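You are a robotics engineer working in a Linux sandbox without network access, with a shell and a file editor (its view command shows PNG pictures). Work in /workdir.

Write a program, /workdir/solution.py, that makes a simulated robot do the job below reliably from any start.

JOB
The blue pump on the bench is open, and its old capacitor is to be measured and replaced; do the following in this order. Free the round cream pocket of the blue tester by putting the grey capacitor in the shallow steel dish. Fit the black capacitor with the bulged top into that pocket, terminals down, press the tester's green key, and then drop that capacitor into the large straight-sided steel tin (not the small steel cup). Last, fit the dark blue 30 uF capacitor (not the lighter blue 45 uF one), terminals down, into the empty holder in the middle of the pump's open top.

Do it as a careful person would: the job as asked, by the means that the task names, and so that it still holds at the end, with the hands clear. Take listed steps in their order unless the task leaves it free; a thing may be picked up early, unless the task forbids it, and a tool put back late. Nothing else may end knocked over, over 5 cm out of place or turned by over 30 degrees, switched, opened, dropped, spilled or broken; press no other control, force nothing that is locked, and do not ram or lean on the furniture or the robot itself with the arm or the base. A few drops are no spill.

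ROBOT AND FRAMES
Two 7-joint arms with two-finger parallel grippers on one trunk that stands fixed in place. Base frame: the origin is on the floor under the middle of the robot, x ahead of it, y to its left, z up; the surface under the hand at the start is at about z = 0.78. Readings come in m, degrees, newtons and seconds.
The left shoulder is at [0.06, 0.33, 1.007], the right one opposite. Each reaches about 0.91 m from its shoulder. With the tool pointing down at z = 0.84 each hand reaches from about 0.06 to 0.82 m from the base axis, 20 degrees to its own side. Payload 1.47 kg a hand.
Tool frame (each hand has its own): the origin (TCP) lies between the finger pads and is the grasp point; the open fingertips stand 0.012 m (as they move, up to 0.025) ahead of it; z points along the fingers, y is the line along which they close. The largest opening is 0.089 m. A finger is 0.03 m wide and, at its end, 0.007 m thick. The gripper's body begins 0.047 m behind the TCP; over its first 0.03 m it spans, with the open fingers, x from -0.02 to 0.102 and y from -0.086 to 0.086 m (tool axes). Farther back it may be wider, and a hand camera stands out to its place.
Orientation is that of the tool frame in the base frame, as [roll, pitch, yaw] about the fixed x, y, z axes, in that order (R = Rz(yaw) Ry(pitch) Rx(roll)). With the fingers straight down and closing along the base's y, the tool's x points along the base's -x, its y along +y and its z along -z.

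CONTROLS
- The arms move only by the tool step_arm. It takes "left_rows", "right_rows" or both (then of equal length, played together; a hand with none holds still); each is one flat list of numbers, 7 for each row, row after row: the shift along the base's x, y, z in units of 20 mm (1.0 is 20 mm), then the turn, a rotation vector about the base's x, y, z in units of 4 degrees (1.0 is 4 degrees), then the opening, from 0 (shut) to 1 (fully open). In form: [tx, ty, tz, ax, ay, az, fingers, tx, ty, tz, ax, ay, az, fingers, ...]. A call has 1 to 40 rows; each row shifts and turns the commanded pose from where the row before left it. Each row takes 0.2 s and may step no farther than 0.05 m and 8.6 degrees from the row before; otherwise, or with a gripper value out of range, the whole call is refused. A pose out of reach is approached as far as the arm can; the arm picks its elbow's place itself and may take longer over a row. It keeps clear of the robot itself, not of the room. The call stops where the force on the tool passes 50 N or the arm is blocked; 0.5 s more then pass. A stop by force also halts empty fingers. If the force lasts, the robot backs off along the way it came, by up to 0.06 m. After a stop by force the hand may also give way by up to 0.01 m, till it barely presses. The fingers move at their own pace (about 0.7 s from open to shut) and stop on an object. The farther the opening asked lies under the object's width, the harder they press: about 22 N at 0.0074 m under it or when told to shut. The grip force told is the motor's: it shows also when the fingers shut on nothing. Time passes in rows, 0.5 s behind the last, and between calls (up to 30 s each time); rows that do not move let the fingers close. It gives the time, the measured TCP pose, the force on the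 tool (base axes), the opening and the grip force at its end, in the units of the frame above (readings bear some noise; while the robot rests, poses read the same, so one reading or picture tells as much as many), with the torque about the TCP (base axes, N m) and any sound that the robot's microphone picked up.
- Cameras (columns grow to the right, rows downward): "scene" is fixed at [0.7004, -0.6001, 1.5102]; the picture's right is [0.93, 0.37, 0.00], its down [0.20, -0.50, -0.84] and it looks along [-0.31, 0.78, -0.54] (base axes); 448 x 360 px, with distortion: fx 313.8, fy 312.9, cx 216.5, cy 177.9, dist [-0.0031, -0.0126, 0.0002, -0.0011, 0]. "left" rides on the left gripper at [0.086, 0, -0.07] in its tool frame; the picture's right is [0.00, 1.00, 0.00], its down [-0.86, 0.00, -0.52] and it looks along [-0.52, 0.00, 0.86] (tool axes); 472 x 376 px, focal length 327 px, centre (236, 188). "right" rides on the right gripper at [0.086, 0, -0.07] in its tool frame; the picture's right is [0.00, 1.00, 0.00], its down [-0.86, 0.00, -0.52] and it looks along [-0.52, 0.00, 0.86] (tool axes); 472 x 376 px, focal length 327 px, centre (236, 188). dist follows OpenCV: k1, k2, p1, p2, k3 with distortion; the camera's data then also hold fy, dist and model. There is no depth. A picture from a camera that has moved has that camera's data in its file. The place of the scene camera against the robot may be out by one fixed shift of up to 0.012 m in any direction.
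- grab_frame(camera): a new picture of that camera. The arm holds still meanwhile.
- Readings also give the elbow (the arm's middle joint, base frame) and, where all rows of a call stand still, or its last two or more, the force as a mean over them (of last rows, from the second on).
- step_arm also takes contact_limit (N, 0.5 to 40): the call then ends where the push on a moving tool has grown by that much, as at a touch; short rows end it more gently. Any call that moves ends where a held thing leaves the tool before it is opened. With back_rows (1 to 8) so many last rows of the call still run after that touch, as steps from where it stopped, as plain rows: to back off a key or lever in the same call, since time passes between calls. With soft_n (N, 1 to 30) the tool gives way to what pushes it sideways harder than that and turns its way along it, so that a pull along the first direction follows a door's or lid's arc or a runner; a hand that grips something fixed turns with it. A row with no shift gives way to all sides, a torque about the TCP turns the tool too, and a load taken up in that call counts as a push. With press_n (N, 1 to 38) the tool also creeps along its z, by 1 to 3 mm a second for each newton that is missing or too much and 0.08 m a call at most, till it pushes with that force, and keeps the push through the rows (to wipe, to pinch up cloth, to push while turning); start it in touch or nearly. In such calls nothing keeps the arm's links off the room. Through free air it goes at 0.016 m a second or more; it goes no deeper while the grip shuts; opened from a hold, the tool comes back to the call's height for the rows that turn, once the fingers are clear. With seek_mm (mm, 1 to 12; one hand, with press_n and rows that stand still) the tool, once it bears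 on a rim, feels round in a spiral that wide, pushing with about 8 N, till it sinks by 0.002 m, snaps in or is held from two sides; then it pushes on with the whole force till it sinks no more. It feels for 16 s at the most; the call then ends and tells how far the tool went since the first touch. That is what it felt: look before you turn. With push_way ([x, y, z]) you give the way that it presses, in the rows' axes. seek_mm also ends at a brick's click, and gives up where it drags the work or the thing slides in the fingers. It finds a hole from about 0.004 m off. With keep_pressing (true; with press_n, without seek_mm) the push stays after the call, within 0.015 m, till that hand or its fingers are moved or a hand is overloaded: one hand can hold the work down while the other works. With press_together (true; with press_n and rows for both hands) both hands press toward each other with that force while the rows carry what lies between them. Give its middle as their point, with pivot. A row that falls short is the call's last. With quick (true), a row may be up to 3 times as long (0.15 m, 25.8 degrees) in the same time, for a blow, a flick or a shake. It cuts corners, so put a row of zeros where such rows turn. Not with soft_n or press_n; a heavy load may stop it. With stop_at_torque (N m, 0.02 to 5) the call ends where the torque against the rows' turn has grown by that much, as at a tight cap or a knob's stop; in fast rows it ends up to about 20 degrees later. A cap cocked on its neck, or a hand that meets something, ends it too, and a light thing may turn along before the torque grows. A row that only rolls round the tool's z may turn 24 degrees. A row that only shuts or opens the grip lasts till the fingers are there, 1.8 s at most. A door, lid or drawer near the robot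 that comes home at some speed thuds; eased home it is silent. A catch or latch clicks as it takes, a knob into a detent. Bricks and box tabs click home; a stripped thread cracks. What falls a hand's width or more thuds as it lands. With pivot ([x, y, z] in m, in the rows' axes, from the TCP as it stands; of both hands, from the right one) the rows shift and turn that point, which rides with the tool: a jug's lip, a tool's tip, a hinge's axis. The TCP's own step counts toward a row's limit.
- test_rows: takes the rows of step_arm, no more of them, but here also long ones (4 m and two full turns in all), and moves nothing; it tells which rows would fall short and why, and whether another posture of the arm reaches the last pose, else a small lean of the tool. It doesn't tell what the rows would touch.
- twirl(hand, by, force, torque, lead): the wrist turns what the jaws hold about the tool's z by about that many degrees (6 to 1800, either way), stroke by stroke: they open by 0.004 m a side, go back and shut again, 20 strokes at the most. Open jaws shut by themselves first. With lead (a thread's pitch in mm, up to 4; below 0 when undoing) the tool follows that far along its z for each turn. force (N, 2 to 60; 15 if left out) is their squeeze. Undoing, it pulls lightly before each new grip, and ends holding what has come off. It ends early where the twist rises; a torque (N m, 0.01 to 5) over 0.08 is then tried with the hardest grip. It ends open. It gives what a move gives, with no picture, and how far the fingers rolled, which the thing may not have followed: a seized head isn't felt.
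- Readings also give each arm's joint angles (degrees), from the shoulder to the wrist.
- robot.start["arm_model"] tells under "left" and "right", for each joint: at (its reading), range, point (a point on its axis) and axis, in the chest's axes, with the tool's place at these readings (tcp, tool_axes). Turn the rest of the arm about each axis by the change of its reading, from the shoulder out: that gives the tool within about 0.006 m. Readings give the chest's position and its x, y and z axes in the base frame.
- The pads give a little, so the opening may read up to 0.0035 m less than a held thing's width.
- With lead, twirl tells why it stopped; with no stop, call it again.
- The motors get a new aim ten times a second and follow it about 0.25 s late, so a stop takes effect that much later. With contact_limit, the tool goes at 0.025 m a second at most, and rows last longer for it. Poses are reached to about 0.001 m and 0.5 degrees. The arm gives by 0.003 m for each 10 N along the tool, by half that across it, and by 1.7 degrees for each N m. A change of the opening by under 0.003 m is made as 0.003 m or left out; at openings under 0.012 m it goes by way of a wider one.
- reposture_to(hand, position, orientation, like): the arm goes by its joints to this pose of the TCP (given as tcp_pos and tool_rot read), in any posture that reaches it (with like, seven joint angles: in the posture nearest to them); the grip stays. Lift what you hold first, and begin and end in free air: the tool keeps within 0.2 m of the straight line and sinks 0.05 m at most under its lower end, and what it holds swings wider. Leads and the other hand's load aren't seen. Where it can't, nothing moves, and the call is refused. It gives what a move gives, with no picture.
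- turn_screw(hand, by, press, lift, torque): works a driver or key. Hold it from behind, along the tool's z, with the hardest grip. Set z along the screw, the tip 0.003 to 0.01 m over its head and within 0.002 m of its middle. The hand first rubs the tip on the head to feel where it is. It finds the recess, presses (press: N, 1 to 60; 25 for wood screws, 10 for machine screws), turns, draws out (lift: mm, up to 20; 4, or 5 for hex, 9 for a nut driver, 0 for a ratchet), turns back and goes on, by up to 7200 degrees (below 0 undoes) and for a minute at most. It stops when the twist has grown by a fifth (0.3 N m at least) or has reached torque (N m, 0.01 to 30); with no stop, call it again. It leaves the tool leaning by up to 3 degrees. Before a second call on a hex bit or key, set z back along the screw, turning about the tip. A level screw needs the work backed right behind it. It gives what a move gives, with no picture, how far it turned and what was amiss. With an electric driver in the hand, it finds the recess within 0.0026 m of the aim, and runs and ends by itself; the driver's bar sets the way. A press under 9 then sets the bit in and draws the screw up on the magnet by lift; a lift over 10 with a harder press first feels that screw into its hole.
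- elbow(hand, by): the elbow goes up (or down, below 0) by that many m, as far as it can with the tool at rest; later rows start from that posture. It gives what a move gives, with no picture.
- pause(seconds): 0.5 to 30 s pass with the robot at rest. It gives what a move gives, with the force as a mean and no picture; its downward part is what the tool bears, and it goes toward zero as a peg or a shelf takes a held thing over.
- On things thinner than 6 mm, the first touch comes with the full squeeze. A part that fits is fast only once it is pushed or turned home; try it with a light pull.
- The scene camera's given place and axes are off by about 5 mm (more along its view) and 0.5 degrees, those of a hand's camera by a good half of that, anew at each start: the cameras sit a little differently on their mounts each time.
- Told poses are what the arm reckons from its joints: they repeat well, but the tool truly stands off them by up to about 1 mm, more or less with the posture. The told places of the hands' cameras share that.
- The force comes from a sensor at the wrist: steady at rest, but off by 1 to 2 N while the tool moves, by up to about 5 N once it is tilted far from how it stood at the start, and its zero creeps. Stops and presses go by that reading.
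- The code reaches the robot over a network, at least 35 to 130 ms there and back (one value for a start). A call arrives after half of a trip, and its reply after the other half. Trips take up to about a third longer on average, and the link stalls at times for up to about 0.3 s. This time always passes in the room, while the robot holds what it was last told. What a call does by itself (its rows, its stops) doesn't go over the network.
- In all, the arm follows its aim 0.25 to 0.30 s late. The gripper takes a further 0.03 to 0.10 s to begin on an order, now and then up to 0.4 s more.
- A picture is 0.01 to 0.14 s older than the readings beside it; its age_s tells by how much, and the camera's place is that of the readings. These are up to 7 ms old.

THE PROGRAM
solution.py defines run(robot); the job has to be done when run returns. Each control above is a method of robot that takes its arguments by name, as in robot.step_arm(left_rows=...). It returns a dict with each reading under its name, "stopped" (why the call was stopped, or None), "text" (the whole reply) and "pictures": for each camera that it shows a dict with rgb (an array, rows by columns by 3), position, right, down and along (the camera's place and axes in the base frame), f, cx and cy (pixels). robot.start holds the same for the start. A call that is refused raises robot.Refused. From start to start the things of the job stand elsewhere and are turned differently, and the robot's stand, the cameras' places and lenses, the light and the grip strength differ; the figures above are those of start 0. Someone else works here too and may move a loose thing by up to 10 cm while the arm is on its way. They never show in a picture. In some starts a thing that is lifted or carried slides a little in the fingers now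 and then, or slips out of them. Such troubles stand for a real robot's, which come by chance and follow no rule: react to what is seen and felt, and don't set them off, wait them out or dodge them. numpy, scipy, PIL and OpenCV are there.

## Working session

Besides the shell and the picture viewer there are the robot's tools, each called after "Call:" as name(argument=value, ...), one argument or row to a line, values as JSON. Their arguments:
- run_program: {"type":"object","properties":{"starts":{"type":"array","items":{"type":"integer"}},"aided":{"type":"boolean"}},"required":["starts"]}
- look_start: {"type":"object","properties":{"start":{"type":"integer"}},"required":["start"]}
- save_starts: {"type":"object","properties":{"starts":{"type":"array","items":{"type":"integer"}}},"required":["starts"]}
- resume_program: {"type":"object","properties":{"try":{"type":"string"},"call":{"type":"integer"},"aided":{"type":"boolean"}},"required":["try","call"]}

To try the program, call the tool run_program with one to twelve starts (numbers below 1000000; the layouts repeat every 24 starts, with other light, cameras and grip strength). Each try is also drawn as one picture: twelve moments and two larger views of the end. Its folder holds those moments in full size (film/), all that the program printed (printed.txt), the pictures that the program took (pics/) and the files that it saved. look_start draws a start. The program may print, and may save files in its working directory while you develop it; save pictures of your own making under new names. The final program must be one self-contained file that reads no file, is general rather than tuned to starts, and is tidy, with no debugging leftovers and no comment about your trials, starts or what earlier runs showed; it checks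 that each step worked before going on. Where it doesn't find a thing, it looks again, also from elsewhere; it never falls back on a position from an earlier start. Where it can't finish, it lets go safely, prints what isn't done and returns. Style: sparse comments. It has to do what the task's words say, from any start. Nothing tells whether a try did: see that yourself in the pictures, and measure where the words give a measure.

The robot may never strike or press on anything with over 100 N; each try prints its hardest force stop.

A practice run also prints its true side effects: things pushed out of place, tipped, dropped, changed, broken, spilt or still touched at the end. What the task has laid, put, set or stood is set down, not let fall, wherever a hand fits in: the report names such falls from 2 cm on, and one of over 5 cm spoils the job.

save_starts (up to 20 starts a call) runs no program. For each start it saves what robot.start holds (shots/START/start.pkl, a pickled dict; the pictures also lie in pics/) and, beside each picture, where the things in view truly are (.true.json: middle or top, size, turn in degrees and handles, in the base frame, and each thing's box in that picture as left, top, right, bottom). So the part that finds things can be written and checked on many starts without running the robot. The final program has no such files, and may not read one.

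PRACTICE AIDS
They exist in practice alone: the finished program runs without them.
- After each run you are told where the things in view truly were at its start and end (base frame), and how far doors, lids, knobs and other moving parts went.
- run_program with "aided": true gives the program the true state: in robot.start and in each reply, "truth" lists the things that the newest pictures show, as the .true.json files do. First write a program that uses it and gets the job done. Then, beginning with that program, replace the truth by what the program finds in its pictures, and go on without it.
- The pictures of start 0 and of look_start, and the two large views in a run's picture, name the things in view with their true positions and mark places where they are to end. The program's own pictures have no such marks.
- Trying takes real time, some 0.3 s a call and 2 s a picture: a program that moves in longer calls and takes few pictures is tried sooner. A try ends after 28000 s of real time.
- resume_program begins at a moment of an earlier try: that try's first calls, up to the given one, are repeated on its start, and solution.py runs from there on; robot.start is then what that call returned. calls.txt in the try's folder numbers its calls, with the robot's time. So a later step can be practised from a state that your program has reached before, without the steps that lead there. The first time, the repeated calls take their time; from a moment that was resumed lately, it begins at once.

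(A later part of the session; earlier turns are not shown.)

```bash
cd /workdir && ls -la . src tools runs && cat src/a_base.py src/b_motion.py
```

```text
.:
total 72
drwxr-xr-x  9 agent agent  4096 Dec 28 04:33 .
drwxr-xr-x 22 root  root   4096 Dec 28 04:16 ..
drwxr-xr-x  2 agent agent  4096 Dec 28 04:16 pics
drwxr-xr-x 20 agent agent  4096 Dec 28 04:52 runs
drwxr-xr-x 26 agent agent  4096 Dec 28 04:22 shots
-rw-r--r--  1 agent agent 35217 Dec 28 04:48 solution.py
drwxr-xr-x  2 agent agent  4096 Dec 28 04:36 src
drwxr-xr-x  3 agent agent  4096 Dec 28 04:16 start0
drwxr-xr-x  2 agent agent  4096 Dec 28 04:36 tools
drwxr-xr-x  2 agent agent  4096 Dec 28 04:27 v

runs:
total 80
drwxr-xr-x 20 agent agent 4096 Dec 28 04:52 .
drwxr-xr-x  9 agent agent 4096 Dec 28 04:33 ..
drwxr-xr-x  4 agent agent 4096 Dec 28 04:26 003_start0
drwxr-xr-x  4 agent agent 4096 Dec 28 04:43 004_start0
drwxr-xr-x  4 agent agent 4096 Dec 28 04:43 004_start4
drwxr-xr-x  4 agent agent 4096 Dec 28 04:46 005_start0
drwxr-xr-x  4 agent agent 4096 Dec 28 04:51 006_start1
drwxr-xr-x  4 agent agent 4096 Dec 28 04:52 006_start16
drwxr-xr-x  4 agent agent 4096 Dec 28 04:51 006_start2
drwxr-xr-x  4 agent agent 4096 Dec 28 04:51 006_start21
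drwxr-xr-x  4 agent agent 4096 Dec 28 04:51 006_start3
drwxr-xr-x  4 agent agent 4096 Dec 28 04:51 006_start5
drwxr-xr-x  4 agent agent 4096 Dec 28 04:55 007_start10
drwxr-xr-x  4 agent agent 4096 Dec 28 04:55 007_start11
drwxr-xr-x  4 agent agent 4096 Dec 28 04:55 007_start12
drwxr-xr-x  4 agent agent 4096 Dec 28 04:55 007_start13
drwxr-xr-x  4 agent agent 4096 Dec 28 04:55 007_start6
drwxr-xr-x  4 agent agent 4096 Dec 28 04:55 007_start7
drwxr-xr-x  4 agent agent 4096 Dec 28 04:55 007_start8
drwxr-xr-x  4 agent agent 4096 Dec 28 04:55 007_start9

src:
total 52
drwxr-xr-x 2 agent agent  4096 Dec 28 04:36 .
drwxr-xr-x 9 agent agent  4096 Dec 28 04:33 ..
-rw-r--r-- 1 agent agent  2283 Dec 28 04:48 a_base.py
-rw-r--r-- 1 agent agent 13745 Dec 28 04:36 b_motion.py
-rw-r--r-- 1 agent agent  2400 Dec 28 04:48 c_arm.py
-rw-r--r-- 1 agent agent  1560 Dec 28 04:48 d_eyes.py
-rw-r--r-- 1 agent agent 13612 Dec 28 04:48 e_job.py

tools:
total 36
drwxr-xr-x 2 agent agent 4096 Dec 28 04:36 .
drwxr-xr-x 9 agent agent 4096 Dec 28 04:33 ..
-rw-r--r-- 1 agent agent 1411 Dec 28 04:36 aided_eyes.py
-rw-r--r-- 1 agent agent  985 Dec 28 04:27 cam.py
-rw-r--r-- 1 agent agent 1212 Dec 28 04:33 dev.py
-rw-r--r-- 1 agent agent 2014 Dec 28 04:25 kin.py
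-rw-r--r-- 1 agent agent 1617 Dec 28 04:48 logger.py
-rw-r--r-- 1 agent agent  743 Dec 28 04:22 mont.py
-rw-r--r-- 1 agent agent 1162 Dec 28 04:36 plan_test.py
"""Test the pump's old capacitor, scrap it, and fit the new one."""
from dataclasses import dataclass, replace

import cv2
import numpy as np
from scipy import ndimage
from scipy.optimize import least_squares
from scipy.spatial.transform import Rotation

UP = np.array([0.0, 0.0, 1.0])
BENCH_Z = 0.78
CARRY_Z = 0.895  # nothing loose on the bench stands higher

CAP_RADIUS = 0.02
CAP_LENGTH = {"grey": 0.085, "black": 0.09, "blue": 0.085}
GRIP_HEIGHT = 0.074  # of the TCP over a capacitor's terminals
KEY_RADIUS, KEY_TOP, KEY_TRAVEL, KEY_TO_POCKET = 0.012, 0.842, 0.004, 0.095


@dataclass(frozen=True)
class Round:
    """Measures of an upright round container."""
    inner: float
    outer: float
    floor: float
    rim: float


ROUNDS = {
    "pocket": Round(0.0225, 0.031, 0.801, 0.832),
    "holder": Round(0.022, 0.0245, 1.049, 1.09),
    "dish": Round(0.060, 0.075, 0.793, 0.822),
    "tin": Round(0.057, 0.060, 0.784, 0.87),
}


class Retry(Exception):
    """The step under way has to begin again with a new look."""


class GiveUp(Exception):
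    """The job cannot be finished."""


def unit(v):
    return v / np.linalg.norm(v, axis=-1, keepdims=True)


def heading(yaw):
    yaw = np.asarray(yaw, float)
    return np.stack([np.cos(yaw), np.sin(yaw), 0 * yaw], -1)


def at_height(xy, z):
    return np.array([xy[0], xy[1], z])


def tool_axes(yaw, tilt):
    """Fingers closing level, leaning by tilt from straight down toward yaw, the camera leading."""
    out = heading(yaw)
    tilt = np.asarray(tilt, float)[..., None]
    x = np.cos(tilt) * out + np.sin(tilt) * UP
    z = np.sin(tilt) * out - np.cos(tilt) * UP
    return np.stack([x, np.cross(z, x), z], -1)


@dataclass
class Capacitor:
    """The middle of the terminal end, and the way from there to the top."""
    name: str
    foot: np.ndarray
    axis: np.ndarray

    @property
    def length(self):
        return CAP_LENGTH[self.name]

    @property
    def upright(self):
        return self.axis[2] > 0.95

    @property
    def middle(self):
        return self.point(self.length / 2)

    def point(self, height):
        return self.foot + np.multiply.outer(height, self.axis)

    def moved(self, turn, shift):
        return Capacitor(self.name, turn @ self.foot + shift, turn @ self.axis)


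# ---------------------------------------------------------------- obstacles

class Obstacles:
    """Upright tubes, boxes and rods, for distance queries."""

    def __init__(self, floor=BENCH_Z):
        self.floor = floor
        self.tubes, self.boxes, self.rods = [], [], []

    def tube(self, xy, outer, top, inner=-1.0):
        self.tubes.append((xy[0], xy[1], outer, inner, top))

    def box(self, origin, axes, low, high, top):
        self.boxes.append((origin, axes, (np.add(low, high)) / 2, np.subtract(high, low) / 2, top))

    def rod(self, a, b, radius):
        self.rods.append((np.asarray(a, float), np.subtract(b, a), radius))

    def distance(self, points):
        def prism(side, z, top):
            return np.hypot(np.maximum(side, 0), np.maximum(z - top, 0)) + np.minimum(np.maximum(side, z - top), 0)

        x, y, z = points[..., 0], points[..., 1], points[..., 2]
        best = z - self.floor
        for cx, cy, outer, inner, top in self.tubes:
            r = np.hypot(x - cx, y - cy)
            best = np.minimum(best, prism(np.maximum(r - outer, inner - r), z, top))
        for origin, axes, middle, half, top in self.boxes:
            d = np.abs((points[..., :2] - origin) @ axes.T - middle) - half
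            side = np.linalg.norm(np.maximum(d, 0), axis=-1) + np.minimum(d.max(-1), 0)
            best = np.minimum(best, prism(side, z, top))
        for a, ab, radius in self.rods:
            t = np.clip((points - a) @ ab / (ab @ ab + 1e-12), 0, 1)
            best = np.minimum(best, np.linalg.norm(points - a - t[..., None] * ab, axis=-1) - radius)
        return best


class Bench:
    """Where the things are, as last seen."""

    def __init__(self):
        self.places = {}
        self.capacitors = {}

    def axes(self):
        """The tester's depth (toward its switch box) and length (from key to pocket)."""
        along = unit(self.places["pocket"] - self.places["key"])
        return np.array([[along[1], -along[0]], along])

    def obstacles(self, without=(), floor=BENCH_Z):
        found = Obstacles(floor)
        found.tube((-0.09, 0.0), 0.05, 2.0)  # the robot's mast
        if "pocket" not in self.places or "holder" not in self.places:
            found.floor = 1.13
            return found
        axes, pocket, holder = self.axes(), self.places["pocket"], self.places["holder"]
        found.box(pocket, axes, (-0.072, -0.28), (0.072, 0.058), 0.802)
        found.box(pocket, axes, (-0.072, -0.28), (0.072, -0.045), 0.832)
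        found.box(pocket, axes, (-0.05, -0.26), (0.05, -0.145), 0.842)
        found.box(pocket, axes, (0.21, -0.29), (0.38, 0.19), 1.09)  # switch box
        found.box(pocket, axes, (0.175, -0.26), (0.21, 0.16), 1.02)  # its lever and plug
        found.tube(pocket + (0.29, -0.21) @ axes, 0.04, 2.0)  # its conduit
        found.tube(pocket + (0.147, 0.0) @ axes, 0.06, 0.905)  # jug
        found.tube(pocket + (0.152, -0.155) @ axes, 0.05, 0.875)  # cup
        found.tube(holder, 0.08, 1.089)
        found.tube(holder, 0.095, 0.93)
        for corner in ((1, 1), (1, -1), (-1, 1), (-1, -1)):
            found.tube(holder + 0.062 * np.array(corner) @ axes, 0.018, 1.09)
            found.tube(holder + 0.062 * np.array(corner) @ axes, 0.006, 1.116)
        found.tube(holder + (0, -0.12) @ axes, 0.028, 1.085)  # outlet pipe
        found.tube(holder + (0, -0.12) @ axes, 0.048, 0.97)
        cord = [at_height(holder + offset @ axes, z) for offset, z in (
            ((-0.08, 0), 1.065), ((-0.12, -0.005), 1.055), ((-0.132, -0.007), 1.016), ((-0.11, -0.055), 0.97),
            ((-0.07, -0.103), 0.945), ((-0.012, -0.148), 0.915), ((0.055, -0.185), 0.895))]
        cord += [at_height(pocket + offset @ axes, z) for offset, z in (
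            ((0.02, 0.115), 0.87), ((0.11, 0.103), 0.846), ((0.19, 0.1), 0.88))]
        for a, b in zip(cord, cord[1:]):
            found.rod(a, b, 0.012)
        for name, shape in ROUNDS.items():
            if name in self.places and name not in without:
                found.tube(self.places[name], shape.outer, shape.rim, shape.inner)
        for name, cap in self.capacitors.items():
            if name not in without:
                found.rod(cap.point(0.01), cap.point(cap.length - 0.012), CAP_RADIUS + 0.003)
        return found


# --------------------------------------------------------------------- arms

FULL_OPENING = 0.0887


def finger_tip(opening):
    """How far the fingertips stand ahead of the TCP; their links swing forward as they close."""
    return np.sqrt(0.055 ** 2 - (opening / 2 - 0.009) ** 2) - 0.030


def gripper_balls(opening):
    """Rows of x, y, z, radius in the tool frame; the fingers come first."""
    tip, half = finger_tip(opening), opening / 2
    fingers = [(x, s * (half + 0.004), tip - back, 0.006)
               for s in (-1, 1) for x in (-0.01, 0.01) for back in (0.005, 0.018, 0.031)]
    links = [(0, s * y, z, r) for s in (-1, 1) for y, z, r in (
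        (half + 0.014, tip - 0.045, 0.018), (half + 0.026, tip - 0.062, 0.018), (half / 2 + 0.04, -0.075, 0.026),
        (0.015, -0.07, 0.026), (0.042, -0.068, 0.024), (0.02, -0.095, 0.042), (0.015, -0.13, 0.045))]
    rest = [(0.088, 0, -0.078, 0.028), (0.062, 0, -0.11, 0.024), (0, 0, -0.17, 0.048), (0, 0, -0.21, 0.052),
            (0, 0, -0.247, 0.056)]
    return np.array(fingers + links + rest), len(fingers)


class Kinematics:
    """One arm's joints, for many postures at once."""

    def __init__(self, start, hand):
        model = start["arm_model"][hand]
        chest, origin = np.array(start["chest axes"]).T, np.array(start["chest position"])
        self.zero = np.radians(model["at"])
        self.limits = np.radians(model["range"]) + np.radians([6, -6])
        self.limits[3, 0] = np.radians(38)  # the elbow stays bent
        self.points = np.array(model["point"]) @ chest.T + origin
        self.axes = unit(np.array(model["axis"]) @ chest.T)
        self.tcp = chest @ model["tcp"] + origin
        self.tool = Rotation.from_matrix(chest @ np.array(model["tool_axes"]).T).as_matrix()
        self.shoulder = self.points[0]
        self.sense = np.sign(self.axes[0, 2])

    def forward(self, q):
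        turn, shift = np.eye(3)[None], np.zeros((1, 3))
        points, axes = np.empty((2, len(q), 7, 3))
        for j in range(7):
            points[:, j] = turn @ self.points[j] + shift
            axes[:, j] = turn @ self.axes[j]
            k = np.cross(np.eye(3), self.axes[j])
            angle = (q[:, j] - self.zero[j])[:, None, None]
            turn = turn @ (np.eye(3) + np.sin(angle) * k + (1 - np.cos(angle)) * (k @ k))
            shift = points[:, j] - turn @ self.points[j]
        return turn @ self.tcp + shift, turn @ self.tool, points, axes

    def bearing(self, point):
        way = np.asarray(point)[..., :2] - self.shoulder[:2]
        return np.arctan2(way[..., 1], way[..., 0])

    def plain_posture(self, position, axes):
        """A first guess, with the elbow up and the whole arm in one upright plane."""
        flange = position - 0.247 * axes[..., 2]
        yaw = self.bearing(flange)
        out = heading(yaw)
        lean = np.arctan2((axes[..., 2] * out).sum(-1), -axes[..., 2, 2])
        r = ((flange - self.shoulder) * out).sum(-1) - 0.076 * np.cos(lean)
        z = flange[:, 2] - self.shoulder[2] - 0.076 * np.sin(lean)
        reach = np.clip(np.hypot(r, z), 0.15, 0.64)
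        upper = np.arctan2(r, z) - np.arccos((reach ** 2 + 0.298 ** 2 - 0.351 ** 2) / (2 * reach * 0.298)) - 0.177
        bend = np.arccos((reach ** 2 - 0.298 ** 2 - 0.351 ** 2) / (2 * 0.298 * 0.351)) + 0.4
        side = np.cross(UP, out)
        roll = np.arctan2(-(axes[..., 1] * out).sum(-1), -(axes[..., 1] * side).sum(-1))
        none = np.zeros_like(yaw)
        return np.stack([self.sense * yaw, upper, none, bend, none, np.pi - lean - upper - bend,
                         self.sense * roll], -1)

    def solve(self, position, axes, seed=None):
        """Joint angles for each pose, and whether they reach it; without a seed, the elbow is kept up."""
        position = np.atleast_2d(position)
        axes = np.broadcast_to(axes, (len(position), 3, 3))
        q = self.plain_posture(position, axes) if seed is None else np.broadcast_to(seed, (len(position), 7))
        pull = np.array([0, 0, -0.4, 0, -0.1, 0, 0]) * (seed is None)
        for step in range(24):
            q = np.clip(q, *self.limits.T)
            tcp, tool, points, joints = self.forward(q)
            turn = Rotation.from_matrix(axes @ tool.transpose(0, 2, 1)).as_rotvec()
            miss = np.hstack([position - tcp, 0.3 * turn])
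            jac = np.concatenate([np.cross(joints, tcp[:, None] - points), 0.3 * joints], 2)
            drift = pull * q * (step < 16)
            want = miss - (drift[:, None] @ jac)[:, 0]
            gram = jac.transpose(0, 2, 1) @ jac + 1e-4 * np.eye(6)
            change = drift + (jac @ np.linalg.solve(gram, want[..., None]))[..., 0]
            q = q + change / np.maximum(1, np.abs(change).max(1, keepdims=True) / 0.35)
        return np.clip(q, *self.limits.T), np.linalg.norm(miss, axis=1) < 0.0005

    def balls(self, q, opening, load=None):
        """Balls that cover the gripper, its load and the arm; how many of them are fingers and load."""
        tcp, tool, points, joints = self.forward(q)
        local, close = gripper_balls(opening)
        if load is not None:
            held = np.c_[load.point(np.array([0.018, 0.04, 0.065])), np.full(3, CAP_RADIUS + 0.002)]
            local, close = np.vstack([held, local]), close + 3
        centres = [tcp[:, None] + local[:, :3] @ tool.transpose(0, 2, 1)]
        radii = list(local[:, 3])
        shoulder, elbow, wrist = points[:, 1], points[:, 3], points[:, 5]
        back = joints[:, 4] * np.sign(((elbow - wrist) * joints[:, 4]).sum(1, keepdims=True))
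        links = [(wrist + t * back + s * 0.045 * joints[:, 5], 0.055) for t in (0, 0.07) for s in (-1, 1)]
        links += [(wrist + 0.14 * back, 0.07), (wrist + 0.21 * back, 0.07), (wrist + 0.28 * back, 0.08)]
        links += [(elbow, 0.1), ((elbow + shoulder) / 2, 0.075)]
        centres += [centre[:, None] for centre, _ in links]
        radii += [radius for _, radius in links]
        return np.concatenate(centres, 1), np.array(radii), close

    def clearance(self, q, obstacles, opening, load=None):
        """The room left round the fingers and load, and round the rest of the arm."""
        centres, radii, close = self.balls(q, opening, load)
        room = obstacles.distance(centres) - radii
        off_base = centres[:, :-4] - self.shoulder
        base = np.hypot(np.linalg.norm(off_base[..., :2], axis=-1), np.maximum(off_base[..., 2], 0))
        room[:, :-4] = np.minimum(room[:, :-4], base - 0.07 - radii[:-4])
        return room[:, :close].min(1), room[:, close:].min(1)

    def add_to(self, obstacles, q):
        (tcp,), (tool,), (points,), _ = self.forward(q[None])
        obstacles.tube(self.shoulder, 0.09, self.shoulder[2] + 0.08)
        obstacles.rod(tcp - 0.05 * tool[:, 2], tcp - 0.22 * tool[:, 2], 0.11)
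        obstacles.rod(points[5], points[3], 0.11)
        obstacles.rod(points[3], self.shoulder, 0.1)

    def route(self, start, goal, obstacles, opening, load=None):
        """The shortest chain of straight joint moves, by up to two stops, that stays clear; or None."""
        def room(q):
            return np.minimum(*self.clearance(q, obstacles, opening, load))

        def clear(a, b):
            count = int(np.abs(b - a).max() / 0.03) + 2
            t = np.linspace(0, 1, count)
            ends = np.minimum(room(np.array([a, b])) - 0.002, 0.02)
            gone = 0.1 * np.abs(b - a).max()
            need = np.minimum(0.02, np.minimum(ends[0] + gone * t, ends[1] + gone * (1 - t)))
            return (room(a + t[:, None] * (b - a)) >= need).all()

        if clear(start, goal):
            return [goal]
        (p0, p1), tools, _, _ = self.forward(np.array([start, goal]))
        tilt = np.arccos(-tools[:, 2, 2])
        spots, axes = [], []
        for t in (0, 0.25, 0.5, 0.75, 1):
            middle = p0 + t * (p1 - p0)
            far = np.linalg.norm(middle[:2] - self.shoulder[:2])
            for inward in (0, 0.08, 0.16, 0.26):
                for z in (1.0, 1.07, 1.15, 1.23, 1.32):
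                    for swing in (-0.35, 0, 0.35):
                        yaw = self.bearing(middle) + swing
                        spots.append(at_height(self.shoulder + max(far - inward, 0.22) * heading(yaw), z))
                        axes.append(tool_axes(yaw, tilt[0] + t * (tilt[1] - tilt[0])))
        stops, reached = self.solve(np.array(spots), np.array(axes))
        raised, _ = self.solve(np.array([p + h * UP for p in (p0, p1) for h in (0.05, 0.12, 0.2)]),
                               np.repeat(tools, 3, 0), np.repeat([start, goal], 3, 0))
        stops = np.vstack([stops[reached], raised])
        stops = stops[room(stops) > 0.025]
        weight = np.array([1, 1, 0.6, 0.8, 0.3, 0.3, 0.15])
        first, last = (np.linalg.norm((stops - end) * weight, axis=1) for end in (start, goal))
        for i in np.argsort(first + last)[:80]:
            if clear(start, stops[i]) and clear(stops[i], goal):
                return [stops[i], goal]
        outs = [i for i in np.argsort(2 * first + last)[:60] if clear(start, stops[i])]
        ins = [i for i in np.argsort(first + 2 * last)[:60] if clear(stops[i], goal)]
        pairs = sorted((first[i] + np.linalg.norm((stops[i] - stops[j]) * weight) + last[j], i, j)
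                       for i in outs for j in ins)
        for _, i, j in pairs[:300]:
            if clear(stops[i], stops[j]):
                return [stops[i], stops[j], goal]
        return None
```

```bash
cd /workdir && cat src/c_arm.py src/d_eyes.py src/e_job.py tools/logger.py
```

```text
class Arm:
    """One arm of the robot: its latest readings, and the pose it was last told to take."""

    def __init__(self, robot, hand):
        self.robot, self.hand = robot, hand
        self.model = Kinematics(robot.start, hand)
        self.load = None  # the held capacitor, in the tool frame
        self.asked = 1.0
        self.note(robot.start)
        self.aim, self.aim_axes = self.tcp, self.axes

    def note(self, reply):
        self.tcp = np.array(reply[self.hand + "_tcp_pos"])
        self.axes = Rotation.from_euler("xyz", reply[self.hand + "_tool_rot"], degrees=True).as_matrix()
        self.q = np.radians(reply[self.hand + "_joint angles"])
        self.force = np.array(reply[self.hand + "_wrist_force"])
        self.opening = reply[self.hand + "_opening"]
        self.stopped = reply["stopped"]
        self.heard = str(reply.get("heard", ""))

    def reached(self, reply, tcp, axes):
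        self.note(reply)
        self.aim, self.aim_axes = (self.tcp, self.axes) if self.stopped else (tcp, axes)

    @property
    def held(self):
        return self.load.moved(self.axes, self.tcp)

    def swing(self, q):
        """Move by the joints."""
        (tcp,), (axes,), _, _ = self.model.forward(q[None])
        turn = Rotation.from_matrix(axes).as_euler("xyz", degrees=True)
        reply = self.robot.reposture_to(hand=self.hand, position=tcp.tolist(), orientation=turn.tolist(),
                                        like=np.degrees(q).tolist())
        self.reached(reply, tcp, axes)

    def move(self, tcp, axes=None, opening=None, pace=0.02, **options):
        """Move in a straight line, by at most pace metres a row."""
        if opening is not None:
            self.asked = min(opening / FULL_OPENING, 1.0)
        axes = self.aim_axes if axes is None else axes
        shift = tcp - self.aim
        turn = Rotation.from_matrix(axes @ self.aim_axes.T).as_rotvec(degrees=True)
        count = int(min(max(np.linalg.norm(shift) / pace, np.linalg.norm(turn) / 5) + 1, 40))
        row = [float(v) for v in (*(shift / 0.02 / count), *(turn / 4 / count), self.asked)]
        self.reached(self.robot.step_arm(**{self.hand + "_rows": row * count}, **options), tcp, axes)

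    def grip(self, opening):
        self.asked = min(opening / FULL_OPENING, 1.0)
        self.note(self.robot.step_arm(**{self.hand + "_rows": [0, 0, 0, 0, 0, 0, self.asked] * 2}))


CAMERA_PLACE = np.array([0.086, 0, -0.07])
CAMERA_AXES = np.array([[0, 1, 0], [-0.8557, 0, -0.5175], [-0.5175, 0, 0.8557]])
NAMES={'grey':'grey used capacitor','black':'bulged capacitor','blue':'new dark blue thirty microfarad capacitor','dish':'nut dish','tin':'scrap tin','pocket':'pocket of the capacitor tester','key':'green test key'}
class Eyes:
    def __init__(s,robot,bench): s.robot,s.bench=robot,bench; s.T={}; s.take(robot.start)
    def take(s,r):
        for t in r['truth']['things'] if isinstance(r['truth'],dict) else r['truth']: s.T[t['name']]=t
    def cap(s,n):
        t=s.T[NAMES[n]]; return Capacitor(n,np.array(t['centre'][:2]+[t['foot_top_z'][0]]),UP)
    def survey(s):
        for n in ('dish','tin','pocket','key'): s.find_round(None,n)
        s.bench.places['holder']=s.bench.places['pocket']+np.array([-.1,.325])@s.bench.axes()
        for n in CAP_LENGTH: s.bench.capacitors[n]=s.cap(n)
    def look(s,arm):
        r=s.robot.grab_frame(camera=arm.hand); s.take(r); return r
    def find_capacitor(s,view,n):
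        s.bench.capacitors[n]=s.cap(n); return s.bench.capacitors[n]
    def find_round(s,view,n):
        if n in NAMES:
            t=s.T[NAMES[n]]; s.bench.places[n]=np.array((t.get('centre') or t['top'])[:2])
    def in_hand(s,view,arm):
        t=s.T[NAMES[arm.load.name]]
        d=np.array(t['centre'])-arm.held.middle
        tr('   in hand',d.round(4),t.get('tilt'))
        if np.linalg.norm(d)>.003 or t.get('tilt')>1: print(s.robot.n,'in hand',arm.load.name,(d@arm.axes).round(4),d.round(4),t.get('tilt'))

# ------------------------------------------------------------------ the job

GRASP_OPENING = 0.066
LEVEL_VIEW = np.radians(31)  # the tilt at which the hand's camera looks straight down
TILTS = np.radians([31, 20, 10, 0, 40, 48, 55, 62, 70])
SWINGS = np.radians(np.arange(-135, 136, 15))


@dataclass
class Stance:
    """A way to hold the tool at one place."""
    cost: float
    yaw: float
    tilt: float

    @property
    def axes(self):
        return tool_axes(self.yaw, self.tilt)


def load_for(name, tilt):
    axis = np.array([np.sin(tilt), 0, -np.cos(tilt)])
    return Capacitor(name, -GRIP_HEIGHT * axis, axis)


def upright_axes(load, yaw):
    """The tool's axes that stand the load upright."""
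    return tool_axes(yaw, np.arctan2(load.axis[0], -load.axis[2]))


def viewing_tcp(target, axes, distance):
    return target - axes @ (CAMERA_PLACE + distance * CAMERA_AXES[2])


class Job:
    def __init__(self, robot):
        self.robot = robot
        self.arms = [Arm(robot, "left"), Arm(robot, "right")]
        self.bench = Bench()
        self.eyes = Eyes(robot, self.bench)
        self.active = None
        self.done = []

    # ---- getting about

    def other(self, arm):
        return self.arms[1 - self.arms.index(arm)]

    def rest_posture(self, arm):
        yaw = np.sign(arm.model.shoulder[1]) * np.radians(50)
        spot = at_height(arm.model.shoulder + 0.26 * heading(yaw), 1.3)
        return arm.model.solve(spot, tool_axes(yaw, np.radians(20)))[0][0]

    def obstacles(self, arm, without=(), floor=BENCH_Z, resting=True):
        found = self.bench.obstacles(without, floor)
        other = self.other(arm)
        other.model.add_to(found, self.rest_posture(other) if resting else other.q)
        return found

    def travel(self, arm, goal):
        """Take the arm to a posture, over everything loose and round everything tall."""
        without = [arm.load.name] if arm.load else []
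        obstacles = self.obstacles(arm, without, CARRY_Z - 0.02, resting=False)
        stops = arm.model.route(arm.q, goal, obstacles, arm.opening, arm.load)
        if stops is None:
            raise Retry("no clear way")
        for stop in stops:
            start = arm.q
            count = int(np.abs(stop - start).max() / np.radians(75)) + 1
            for i in range(1, count + 1):
                try:
                    arm.swing(start + (stop - start) * i / count)
                except self.robot.Refused as why:
                    raise Retry(f"move refused: {why}")
                self.check(arm)

    def travel_to(self, arm, tcp, axes):
        (q,), (reached,) = arm.model.solve(tcp, axes)
        if not reached:
            raise Retry("out of reach")
        self.travel(arm, q)

    def check(self, arm, may_stop=False):
        if arm.load and (arm.opening < 0.03 or "left the" in str(arm.stopped)):
            name, arm.load = arm.load.name, None
            raise Retry(f"the {name} capacitor slipped out")
        if arm.stopped and not may_stop:
            raise Retry(f"stopped: {arm.stopped}")

    def rest(self, arm):
        goal = self.rest_posture(arm)
        if np.abs(arm.q - goal).max() > 0.3:
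            self.travel(arm, goal)

    def use(self, arm):
        self.rest(self.other(arm))
        self.active = arm

    # ---- planning

    def rate(self, arm, tcps, axes, obstacles, opening, load=None):
        """The cost of each candidate, given as the TCP places that it passes with one orientation."""
        count, passes = tcps.shape[:2]
        q, reached = arm.model.solve(tcps.reshape(-1, 3), np.repeat(axes, passes, 0))
        close, far = (room.reshape(count, passes).min(1) for room in arm.model.clearance(q, obstacles, opening, load))
        q = q.reshape(count, passes, 7)
        slack = np.minimum(q - arm.model.limits[:, 0], arm.model.limits[:, 1] - q).min((1, 2))
        cost = (80 * np.maximum(0.035 - far, 0) + 60 * np.maximum(0.012 - close, 0) + 6 * np.maximum(0.3 - slack, 0)
                + 0.5 * np.abs(q[:, :, 4]).max(1) + 0.3 * np.abs(q[:, 0, 6]))
        steady = np.ptp(q, axis=1).max(1) < 1.2
        fits = reached.reshape(count, passes).all(1) & steady & (close > 0) & (far > 0.006) & (slack > 0.04)
        return np.where(fits, cost, np.inf)

    def stances(self, arm, spot, tilts, passes, obstacles, opening, name=None):
        """The best stance at a spot for each tilt; passes gives the TCP places for a stance."""
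        best = []
        for tilt in tilts:
            options = [Stance(0, yaw, tilt) for yaw in arm.model.bearing(spot) + SWINGS]
            cost = self.rate(arm, np.array([passes(s) for s in options]), np.array([s.axes for s in options]),
                             obstacles, opening, name and load_for(name, tilt))
            best.append(replace(options[cost.argmin()], cost=cost.min()))
        return best

    def pick_passes(self, cap):
        grasp = cap.point(GRIP_HEIGHT)
        lift = max(CARRY_Z + 0.005 - cap.foot[2], 0.06)
        return [grasp + t * lift * UP for t in (0, 0.3, 0.6, 1)]

    def pick_stances(self, arm, cap, tilts=TILTS):
        passes = self.pick_passes(cap)
        return self.stances(arm, cap.foot, tilts, lambda s: passes, self.obstacles(arm, [cap.name]), GRASP_OPENING)

    def put_passes(self, target, stance):
        """Where the TCP lets go, where it waits above, and where it looks from."""
        shape, spot = ROUNDS[target], self.bench.places[target]
        low = shape.floor + (0.03 if target == "tin" else 0.0)
        over = max(shape.rim + 0.014, CARRY_Z + 0.005)
        camera = stance.axes @ CAMERA_PLACE
        ahead, above = camera @ heading(stance.yaw), camera[2] + GRIP_HEIGHT
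        depth = above + over - shape.rim
        hidden = max(ahead + (CAP_RADIUS - ahead) * depth / (above - h) for h in (0, 0.085))
        look = at_height(spot, over) - (hidden + 0.037) * heading(stance.yaw)
        feet = [at_height(spot, low), at_height(spot, (low + over) / 2), at_height(spot, over), look]
        return np.array(feet) + GRIP_HEIGHT * UP

    def put_stances(self, arm, name, target, tilts=TILTS):
        return self.stances(arm, self.bench.places[target], tilts, lambda s: self.put_passes(target, s),
                            self.obstacles(arm, [name]), GRASP_OPENING)

    def plan_transfer(self, cap, target):
        plans = []
        for arm in self.arms:
            for pick, put in zip(self.pick_stances(arm, cap), self.put_stances(arm, cap.name, target)):
                cost = pick.cost + put.cost + 1.5 * abs(pick.tilt - LEVEL_VIEW) + 0.3 * (arm is not self.active)
                plans.append((cost, arm, pick))
        cost, arm, pick = min(plans, key=lambda plan: plan[0])
        return (arm, pick) if np.isfinite(cost) else (None, None)

    # ---- looking

    def look_at(self, arm, target, stance, distance):
        """Bring the camera to bear on a point, as nearly as can be in the given stance."""
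        options = [(stance.yaw, stance.tilt, distance)]
        options += [(yaw, tilt, d) for d in distance * np.array([1, 0.8, 1.3, 1.7]) for tilt in TILTS
                    for yaw in (stance.yaw, arm.model.bearing(target))]
        axes = np.array([tool_axes(yaw, tilt) for yaw, tilt, _ in options])
        tcps = np.array([viewing_tcp(target, a, d) for a, (_, _, d) in zip(axes, options)])
        cost = self.rate(arm, tcps[:, None], axes, self.obstacles(arm, floor=CARRY_Z - 0.02), FULL_OPENING)
        cost += [3 * abs(yaw - stance.yaw) + 4 * abs(tilt - stance.tilt) + 3 * abs(np.log(d / distance))
                 for yaw, tilt, d in options]
        if not np.isfinite(cost.min()):
            raise Retry("no place to look from")
        self.travel_to(arm, tcps[cost.argmin()], axes[cost.argmin()])
        if arm.opening < FULL_OPENING - 0.003:
            arm.grip(FULL_OPENING)
        return self.eyes.look(arm)

    # ---- handling

    def pick(self, arm, name, stance):
        cap = self.bench.capacitors[name]
        self.use(arm)
        view = self.look_at(arm, cap.point(cap.length), stance, 0.26)
        cap = self.recheck(view, cap, 0.02)
        grasp, _, _, above = self.pick_passes(cap)
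        self.travel_to(arm, above - 0.02 * UP, stance.axes)
        cap = self.recheck(self.eyes.look(arm), cap, 0.01)
        grasp = cap.point(GRIP_HEIGHT)
        arm.move(grasp + 0.05 * UP, stance.axes, GRASP_OPENING)
        arm.move(grasp, stance.axes, contact_limit=6)
        self.check(arm)
        cap = self.recheck(self.eyes.look(arm), cap, 0.004)
        arm.grip(0)
        if not 0.034 < arm.opening < 0.044:
            raise Retry("the grasp missed")
        arm.load = load_for(name, stance.tilt)
        del self.bench.capacitors[name]
        self.eyes.in_hand(self.eyes.look(arm), arm)
        arm.move(arm.tcp + 0.035 * UP, pace=0.01)
        self.check(arm)
        arm.move(at_height(arm.tcp, above[2]))
        self.check(arm)

    def recheck(self, view, cap, tolerance):
        seen = self.eyes.find_capacitor(view, cap.name)
        if seen is None or np.linalg.norm(seen.middle - cap.middle) > tolerance:
            raise Retry(f"the {cap.name} capacitor is not where it was")
        return seen

    def put(self, arm, target):
        name, shape = arm.load.name, ROUNDS[target]
        tilt = np.arctan2(arm.load.axis[0], -arm.load.axis[2])
        stance, = self.put_stances(arm, name, target, [tilt])
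        self.travel_to(arm, self.put_passes(target, stance)[-1], stance.axes)
        view = self.eyes.look(arm)
        self.eyes.in_hand(view, arm)
        self.eyes.find_round(view, target)
        spot = self.bench.places[target]
        axes = upright_axes(arm.load, stance.yaw)
        offset = -axes @ arm.load.foot
        arm.move(at_height(spot, arm.held.foot[2]) + offset, axes)
        self.check(arm)
        view = self.eyes.look(arm)
        self.eyes.in_hand(view, arm)
        self.eyes.find_round(view, target)
        spot = self.bench.places[target]
        offset = -axes @ arm.load.foot
        arm.move(at_height(spot, shape.rim + 0.012) + offset, axes)
        arm.move(at_height(spot, shape.rim + 0.006) + offset, axes)
        self.check(arm)
        self.eyes.in_hand(self.eyes.look(arm), arm)
        low = shape.floor + (0.03 if target == "tin" else -0.004)
        arm.move(at_height(spot, low) + offset, axes, contact_limit=5)
        self.check(arm, may_stop=True)
        self.eyes.look(arm)
        self.bench.capacitors[name] = arm.held
        arm.load = None
        arm.grip(GRASP_OPENING)
        arm.move(self.put_passes(target, stance)[2])
        self.eyes.look(arm)

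    def transfer(self, name, target):
        for _ in range(3):
            arm, stance = self.plan_transfer(self.bench.capacitors[name], target)
            if arm is None:
                raise GiveUp("no grasp reaches both places")
            try:
                self.pick(arm, name, stance)
                return self.put(arm, target)
            except Retry as why:
                print(self.robot.n, why)
                if arm.load: raise
                arm.grip(FULL_OPENING)
                self.eyes.look(arm)
                arm.move(at_height(arm.aim, max(arm.aim[2], 1.0)))
                self.eyes.look(arm)
                self.eyes.take(self.robot.grab_frame(camera="scene"))
                print(self.eyes.T[NAMES[name]])
                if self.eyes.T[NAMES[name]]["tilt"] > 10:
                    for d in (0.45, 0.26, 0.18):
                        c = np.array(self.eyes.T[NAMES[name]]["centre"])
                        self.look_at(arm, c, Stance(0, arm.model.bearing(c), LEVEL_VIEW), d)
                    return
                self.eyes.find_capacitor(None, name)

    def press_key(self):
        def passes(stance):
            tip = np.array([-0.014 * (stance.tilt > 0.05), 0, finger_tip(0)])
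            touch = at_height(self.bench.places["key"], KEY_TOP) - stance.axes @ tip
            return [touch - KEY_TRAVEL * UP, touch + 0.02 * UP, touch + 0.06 * UP]

        options = [(s.cost + abs(s.tilt - 0.3) + (arm is not self.active), arm, s) for arm in self.arms
                   for s in self.stances(arm, self.bench.places["key"], TILTS, passes, self.obstacles(arm), 0)]
        cost, arm, stance = min(options, key=lambda option: option[0])
        self.use(arm)
        self.look_at(arm, at_height(self.bench.places["key"], KEY_TOP), stance, 0.22)
        down, near, above = passes(stance)
        arm.grip(0)
        self.travel_to(arm, above, stance.axes)
        arm.move(near - 0.01 * UP, stance.axes)
        free = arm.force
        arm.move(down - 0.004 * UP, contact_limit=3)
        top, clicked = arm.tcp[2], False
        for _ in range(20):
            push = arm.force - free
            arm.move(arm.aim + at_height(0.0004 * push, -0.003))
            clicked |= "click" in arm.heard
            if (arm.force - free)[2] > 40 or top - arm.tcp[2] > (0.0034 if clicked else 0.005):
                break
        self.eyes.look(arm)
        arm.move(above)
        self.eyes.look(arm)

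    def work(self):
        self.eyes.survey()
        for arm in self.arms:
            middle = (self.bench.places["pocket"] + self.bench.places["tin"]) / 2
            self.use(arm)
            self.look_at(arm, at_height(middle, 0.8), Stance(0, arm.model.bearing(middle), LEVEL_VIEW), 0.58)
        self.transfer("grey", "dish")
        self.transfer("black", "pocket")
        self.press_key()
        self.transfer("black", "tin")
        self.transfer("blue", "holder")
        self.rest(self.active)


def run(robot):
    Job(robot).work()


import pickle, sys
_f=open('trace.txt','w')
def tr(*a): print(*a,file=_f,flush=True)
class Logged:
    def __init__(s,robot):
        s.r=robot; s.start=robot.start; s.Refused=robot.Refused; s.log=[('start',{},robot.start,[])]; s.n=0
    def __getattr__(s,name):
        f=getattr(s.r,name)
        def call(**kw):
            fr=sys._getframe(1); st=[]
            while fr and len(st)<7:
                if fr.f_code.co_name in('run','_run'): break
                st.append(fr.f_code.co_name); fr=fr.f_back
            s.n+=1
            try: r=f(**kw)
            except s.Refused as e:
                tr(s.n,name,'REFUSED',e); print(s.n,name,'REFUSED',e); raise
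            s.log.append((name,kw,r,st))
            h=kw.get('hand') or kw.get('camera') or ('left' if 'left_rows' in kw else 'right')
            if h+'_tcp_pos' in r:
                extra={k:v for k,v in r.items() if not k.startswith(('left','right','chest')) and k not in('stopped','time_s','text','pictures','truth')}
                tr(s.n,r['time_s'],'/'.join(st[2::-1]),h[0],r[h+'_tcp_pos'],r[h+'_tool_rot'],'F',r[h+'_wrist_force'],'o',r[h+'_opening'],r[h+'_grip_force'],('CONTACT' if 'as much as was asked' in str(r['stopped']) else r['stopped']) or '',{k:v for k,v in extra.items() if not k.startswith('stopped')} or '')
            else: tr(s.n,name,'/'.join(st[2::-1]),h,'#%d'%(len(s.log)-1))
            return r
        return call
_run=run
def run(robot):
    L=Logged(robot)
    try: _run(L)
    except Exception:
        import traceback; traceback.print_exc(file=sys.stdout)
    finally: pickle.dump(L.log,open('log.pkl','wb'))
```

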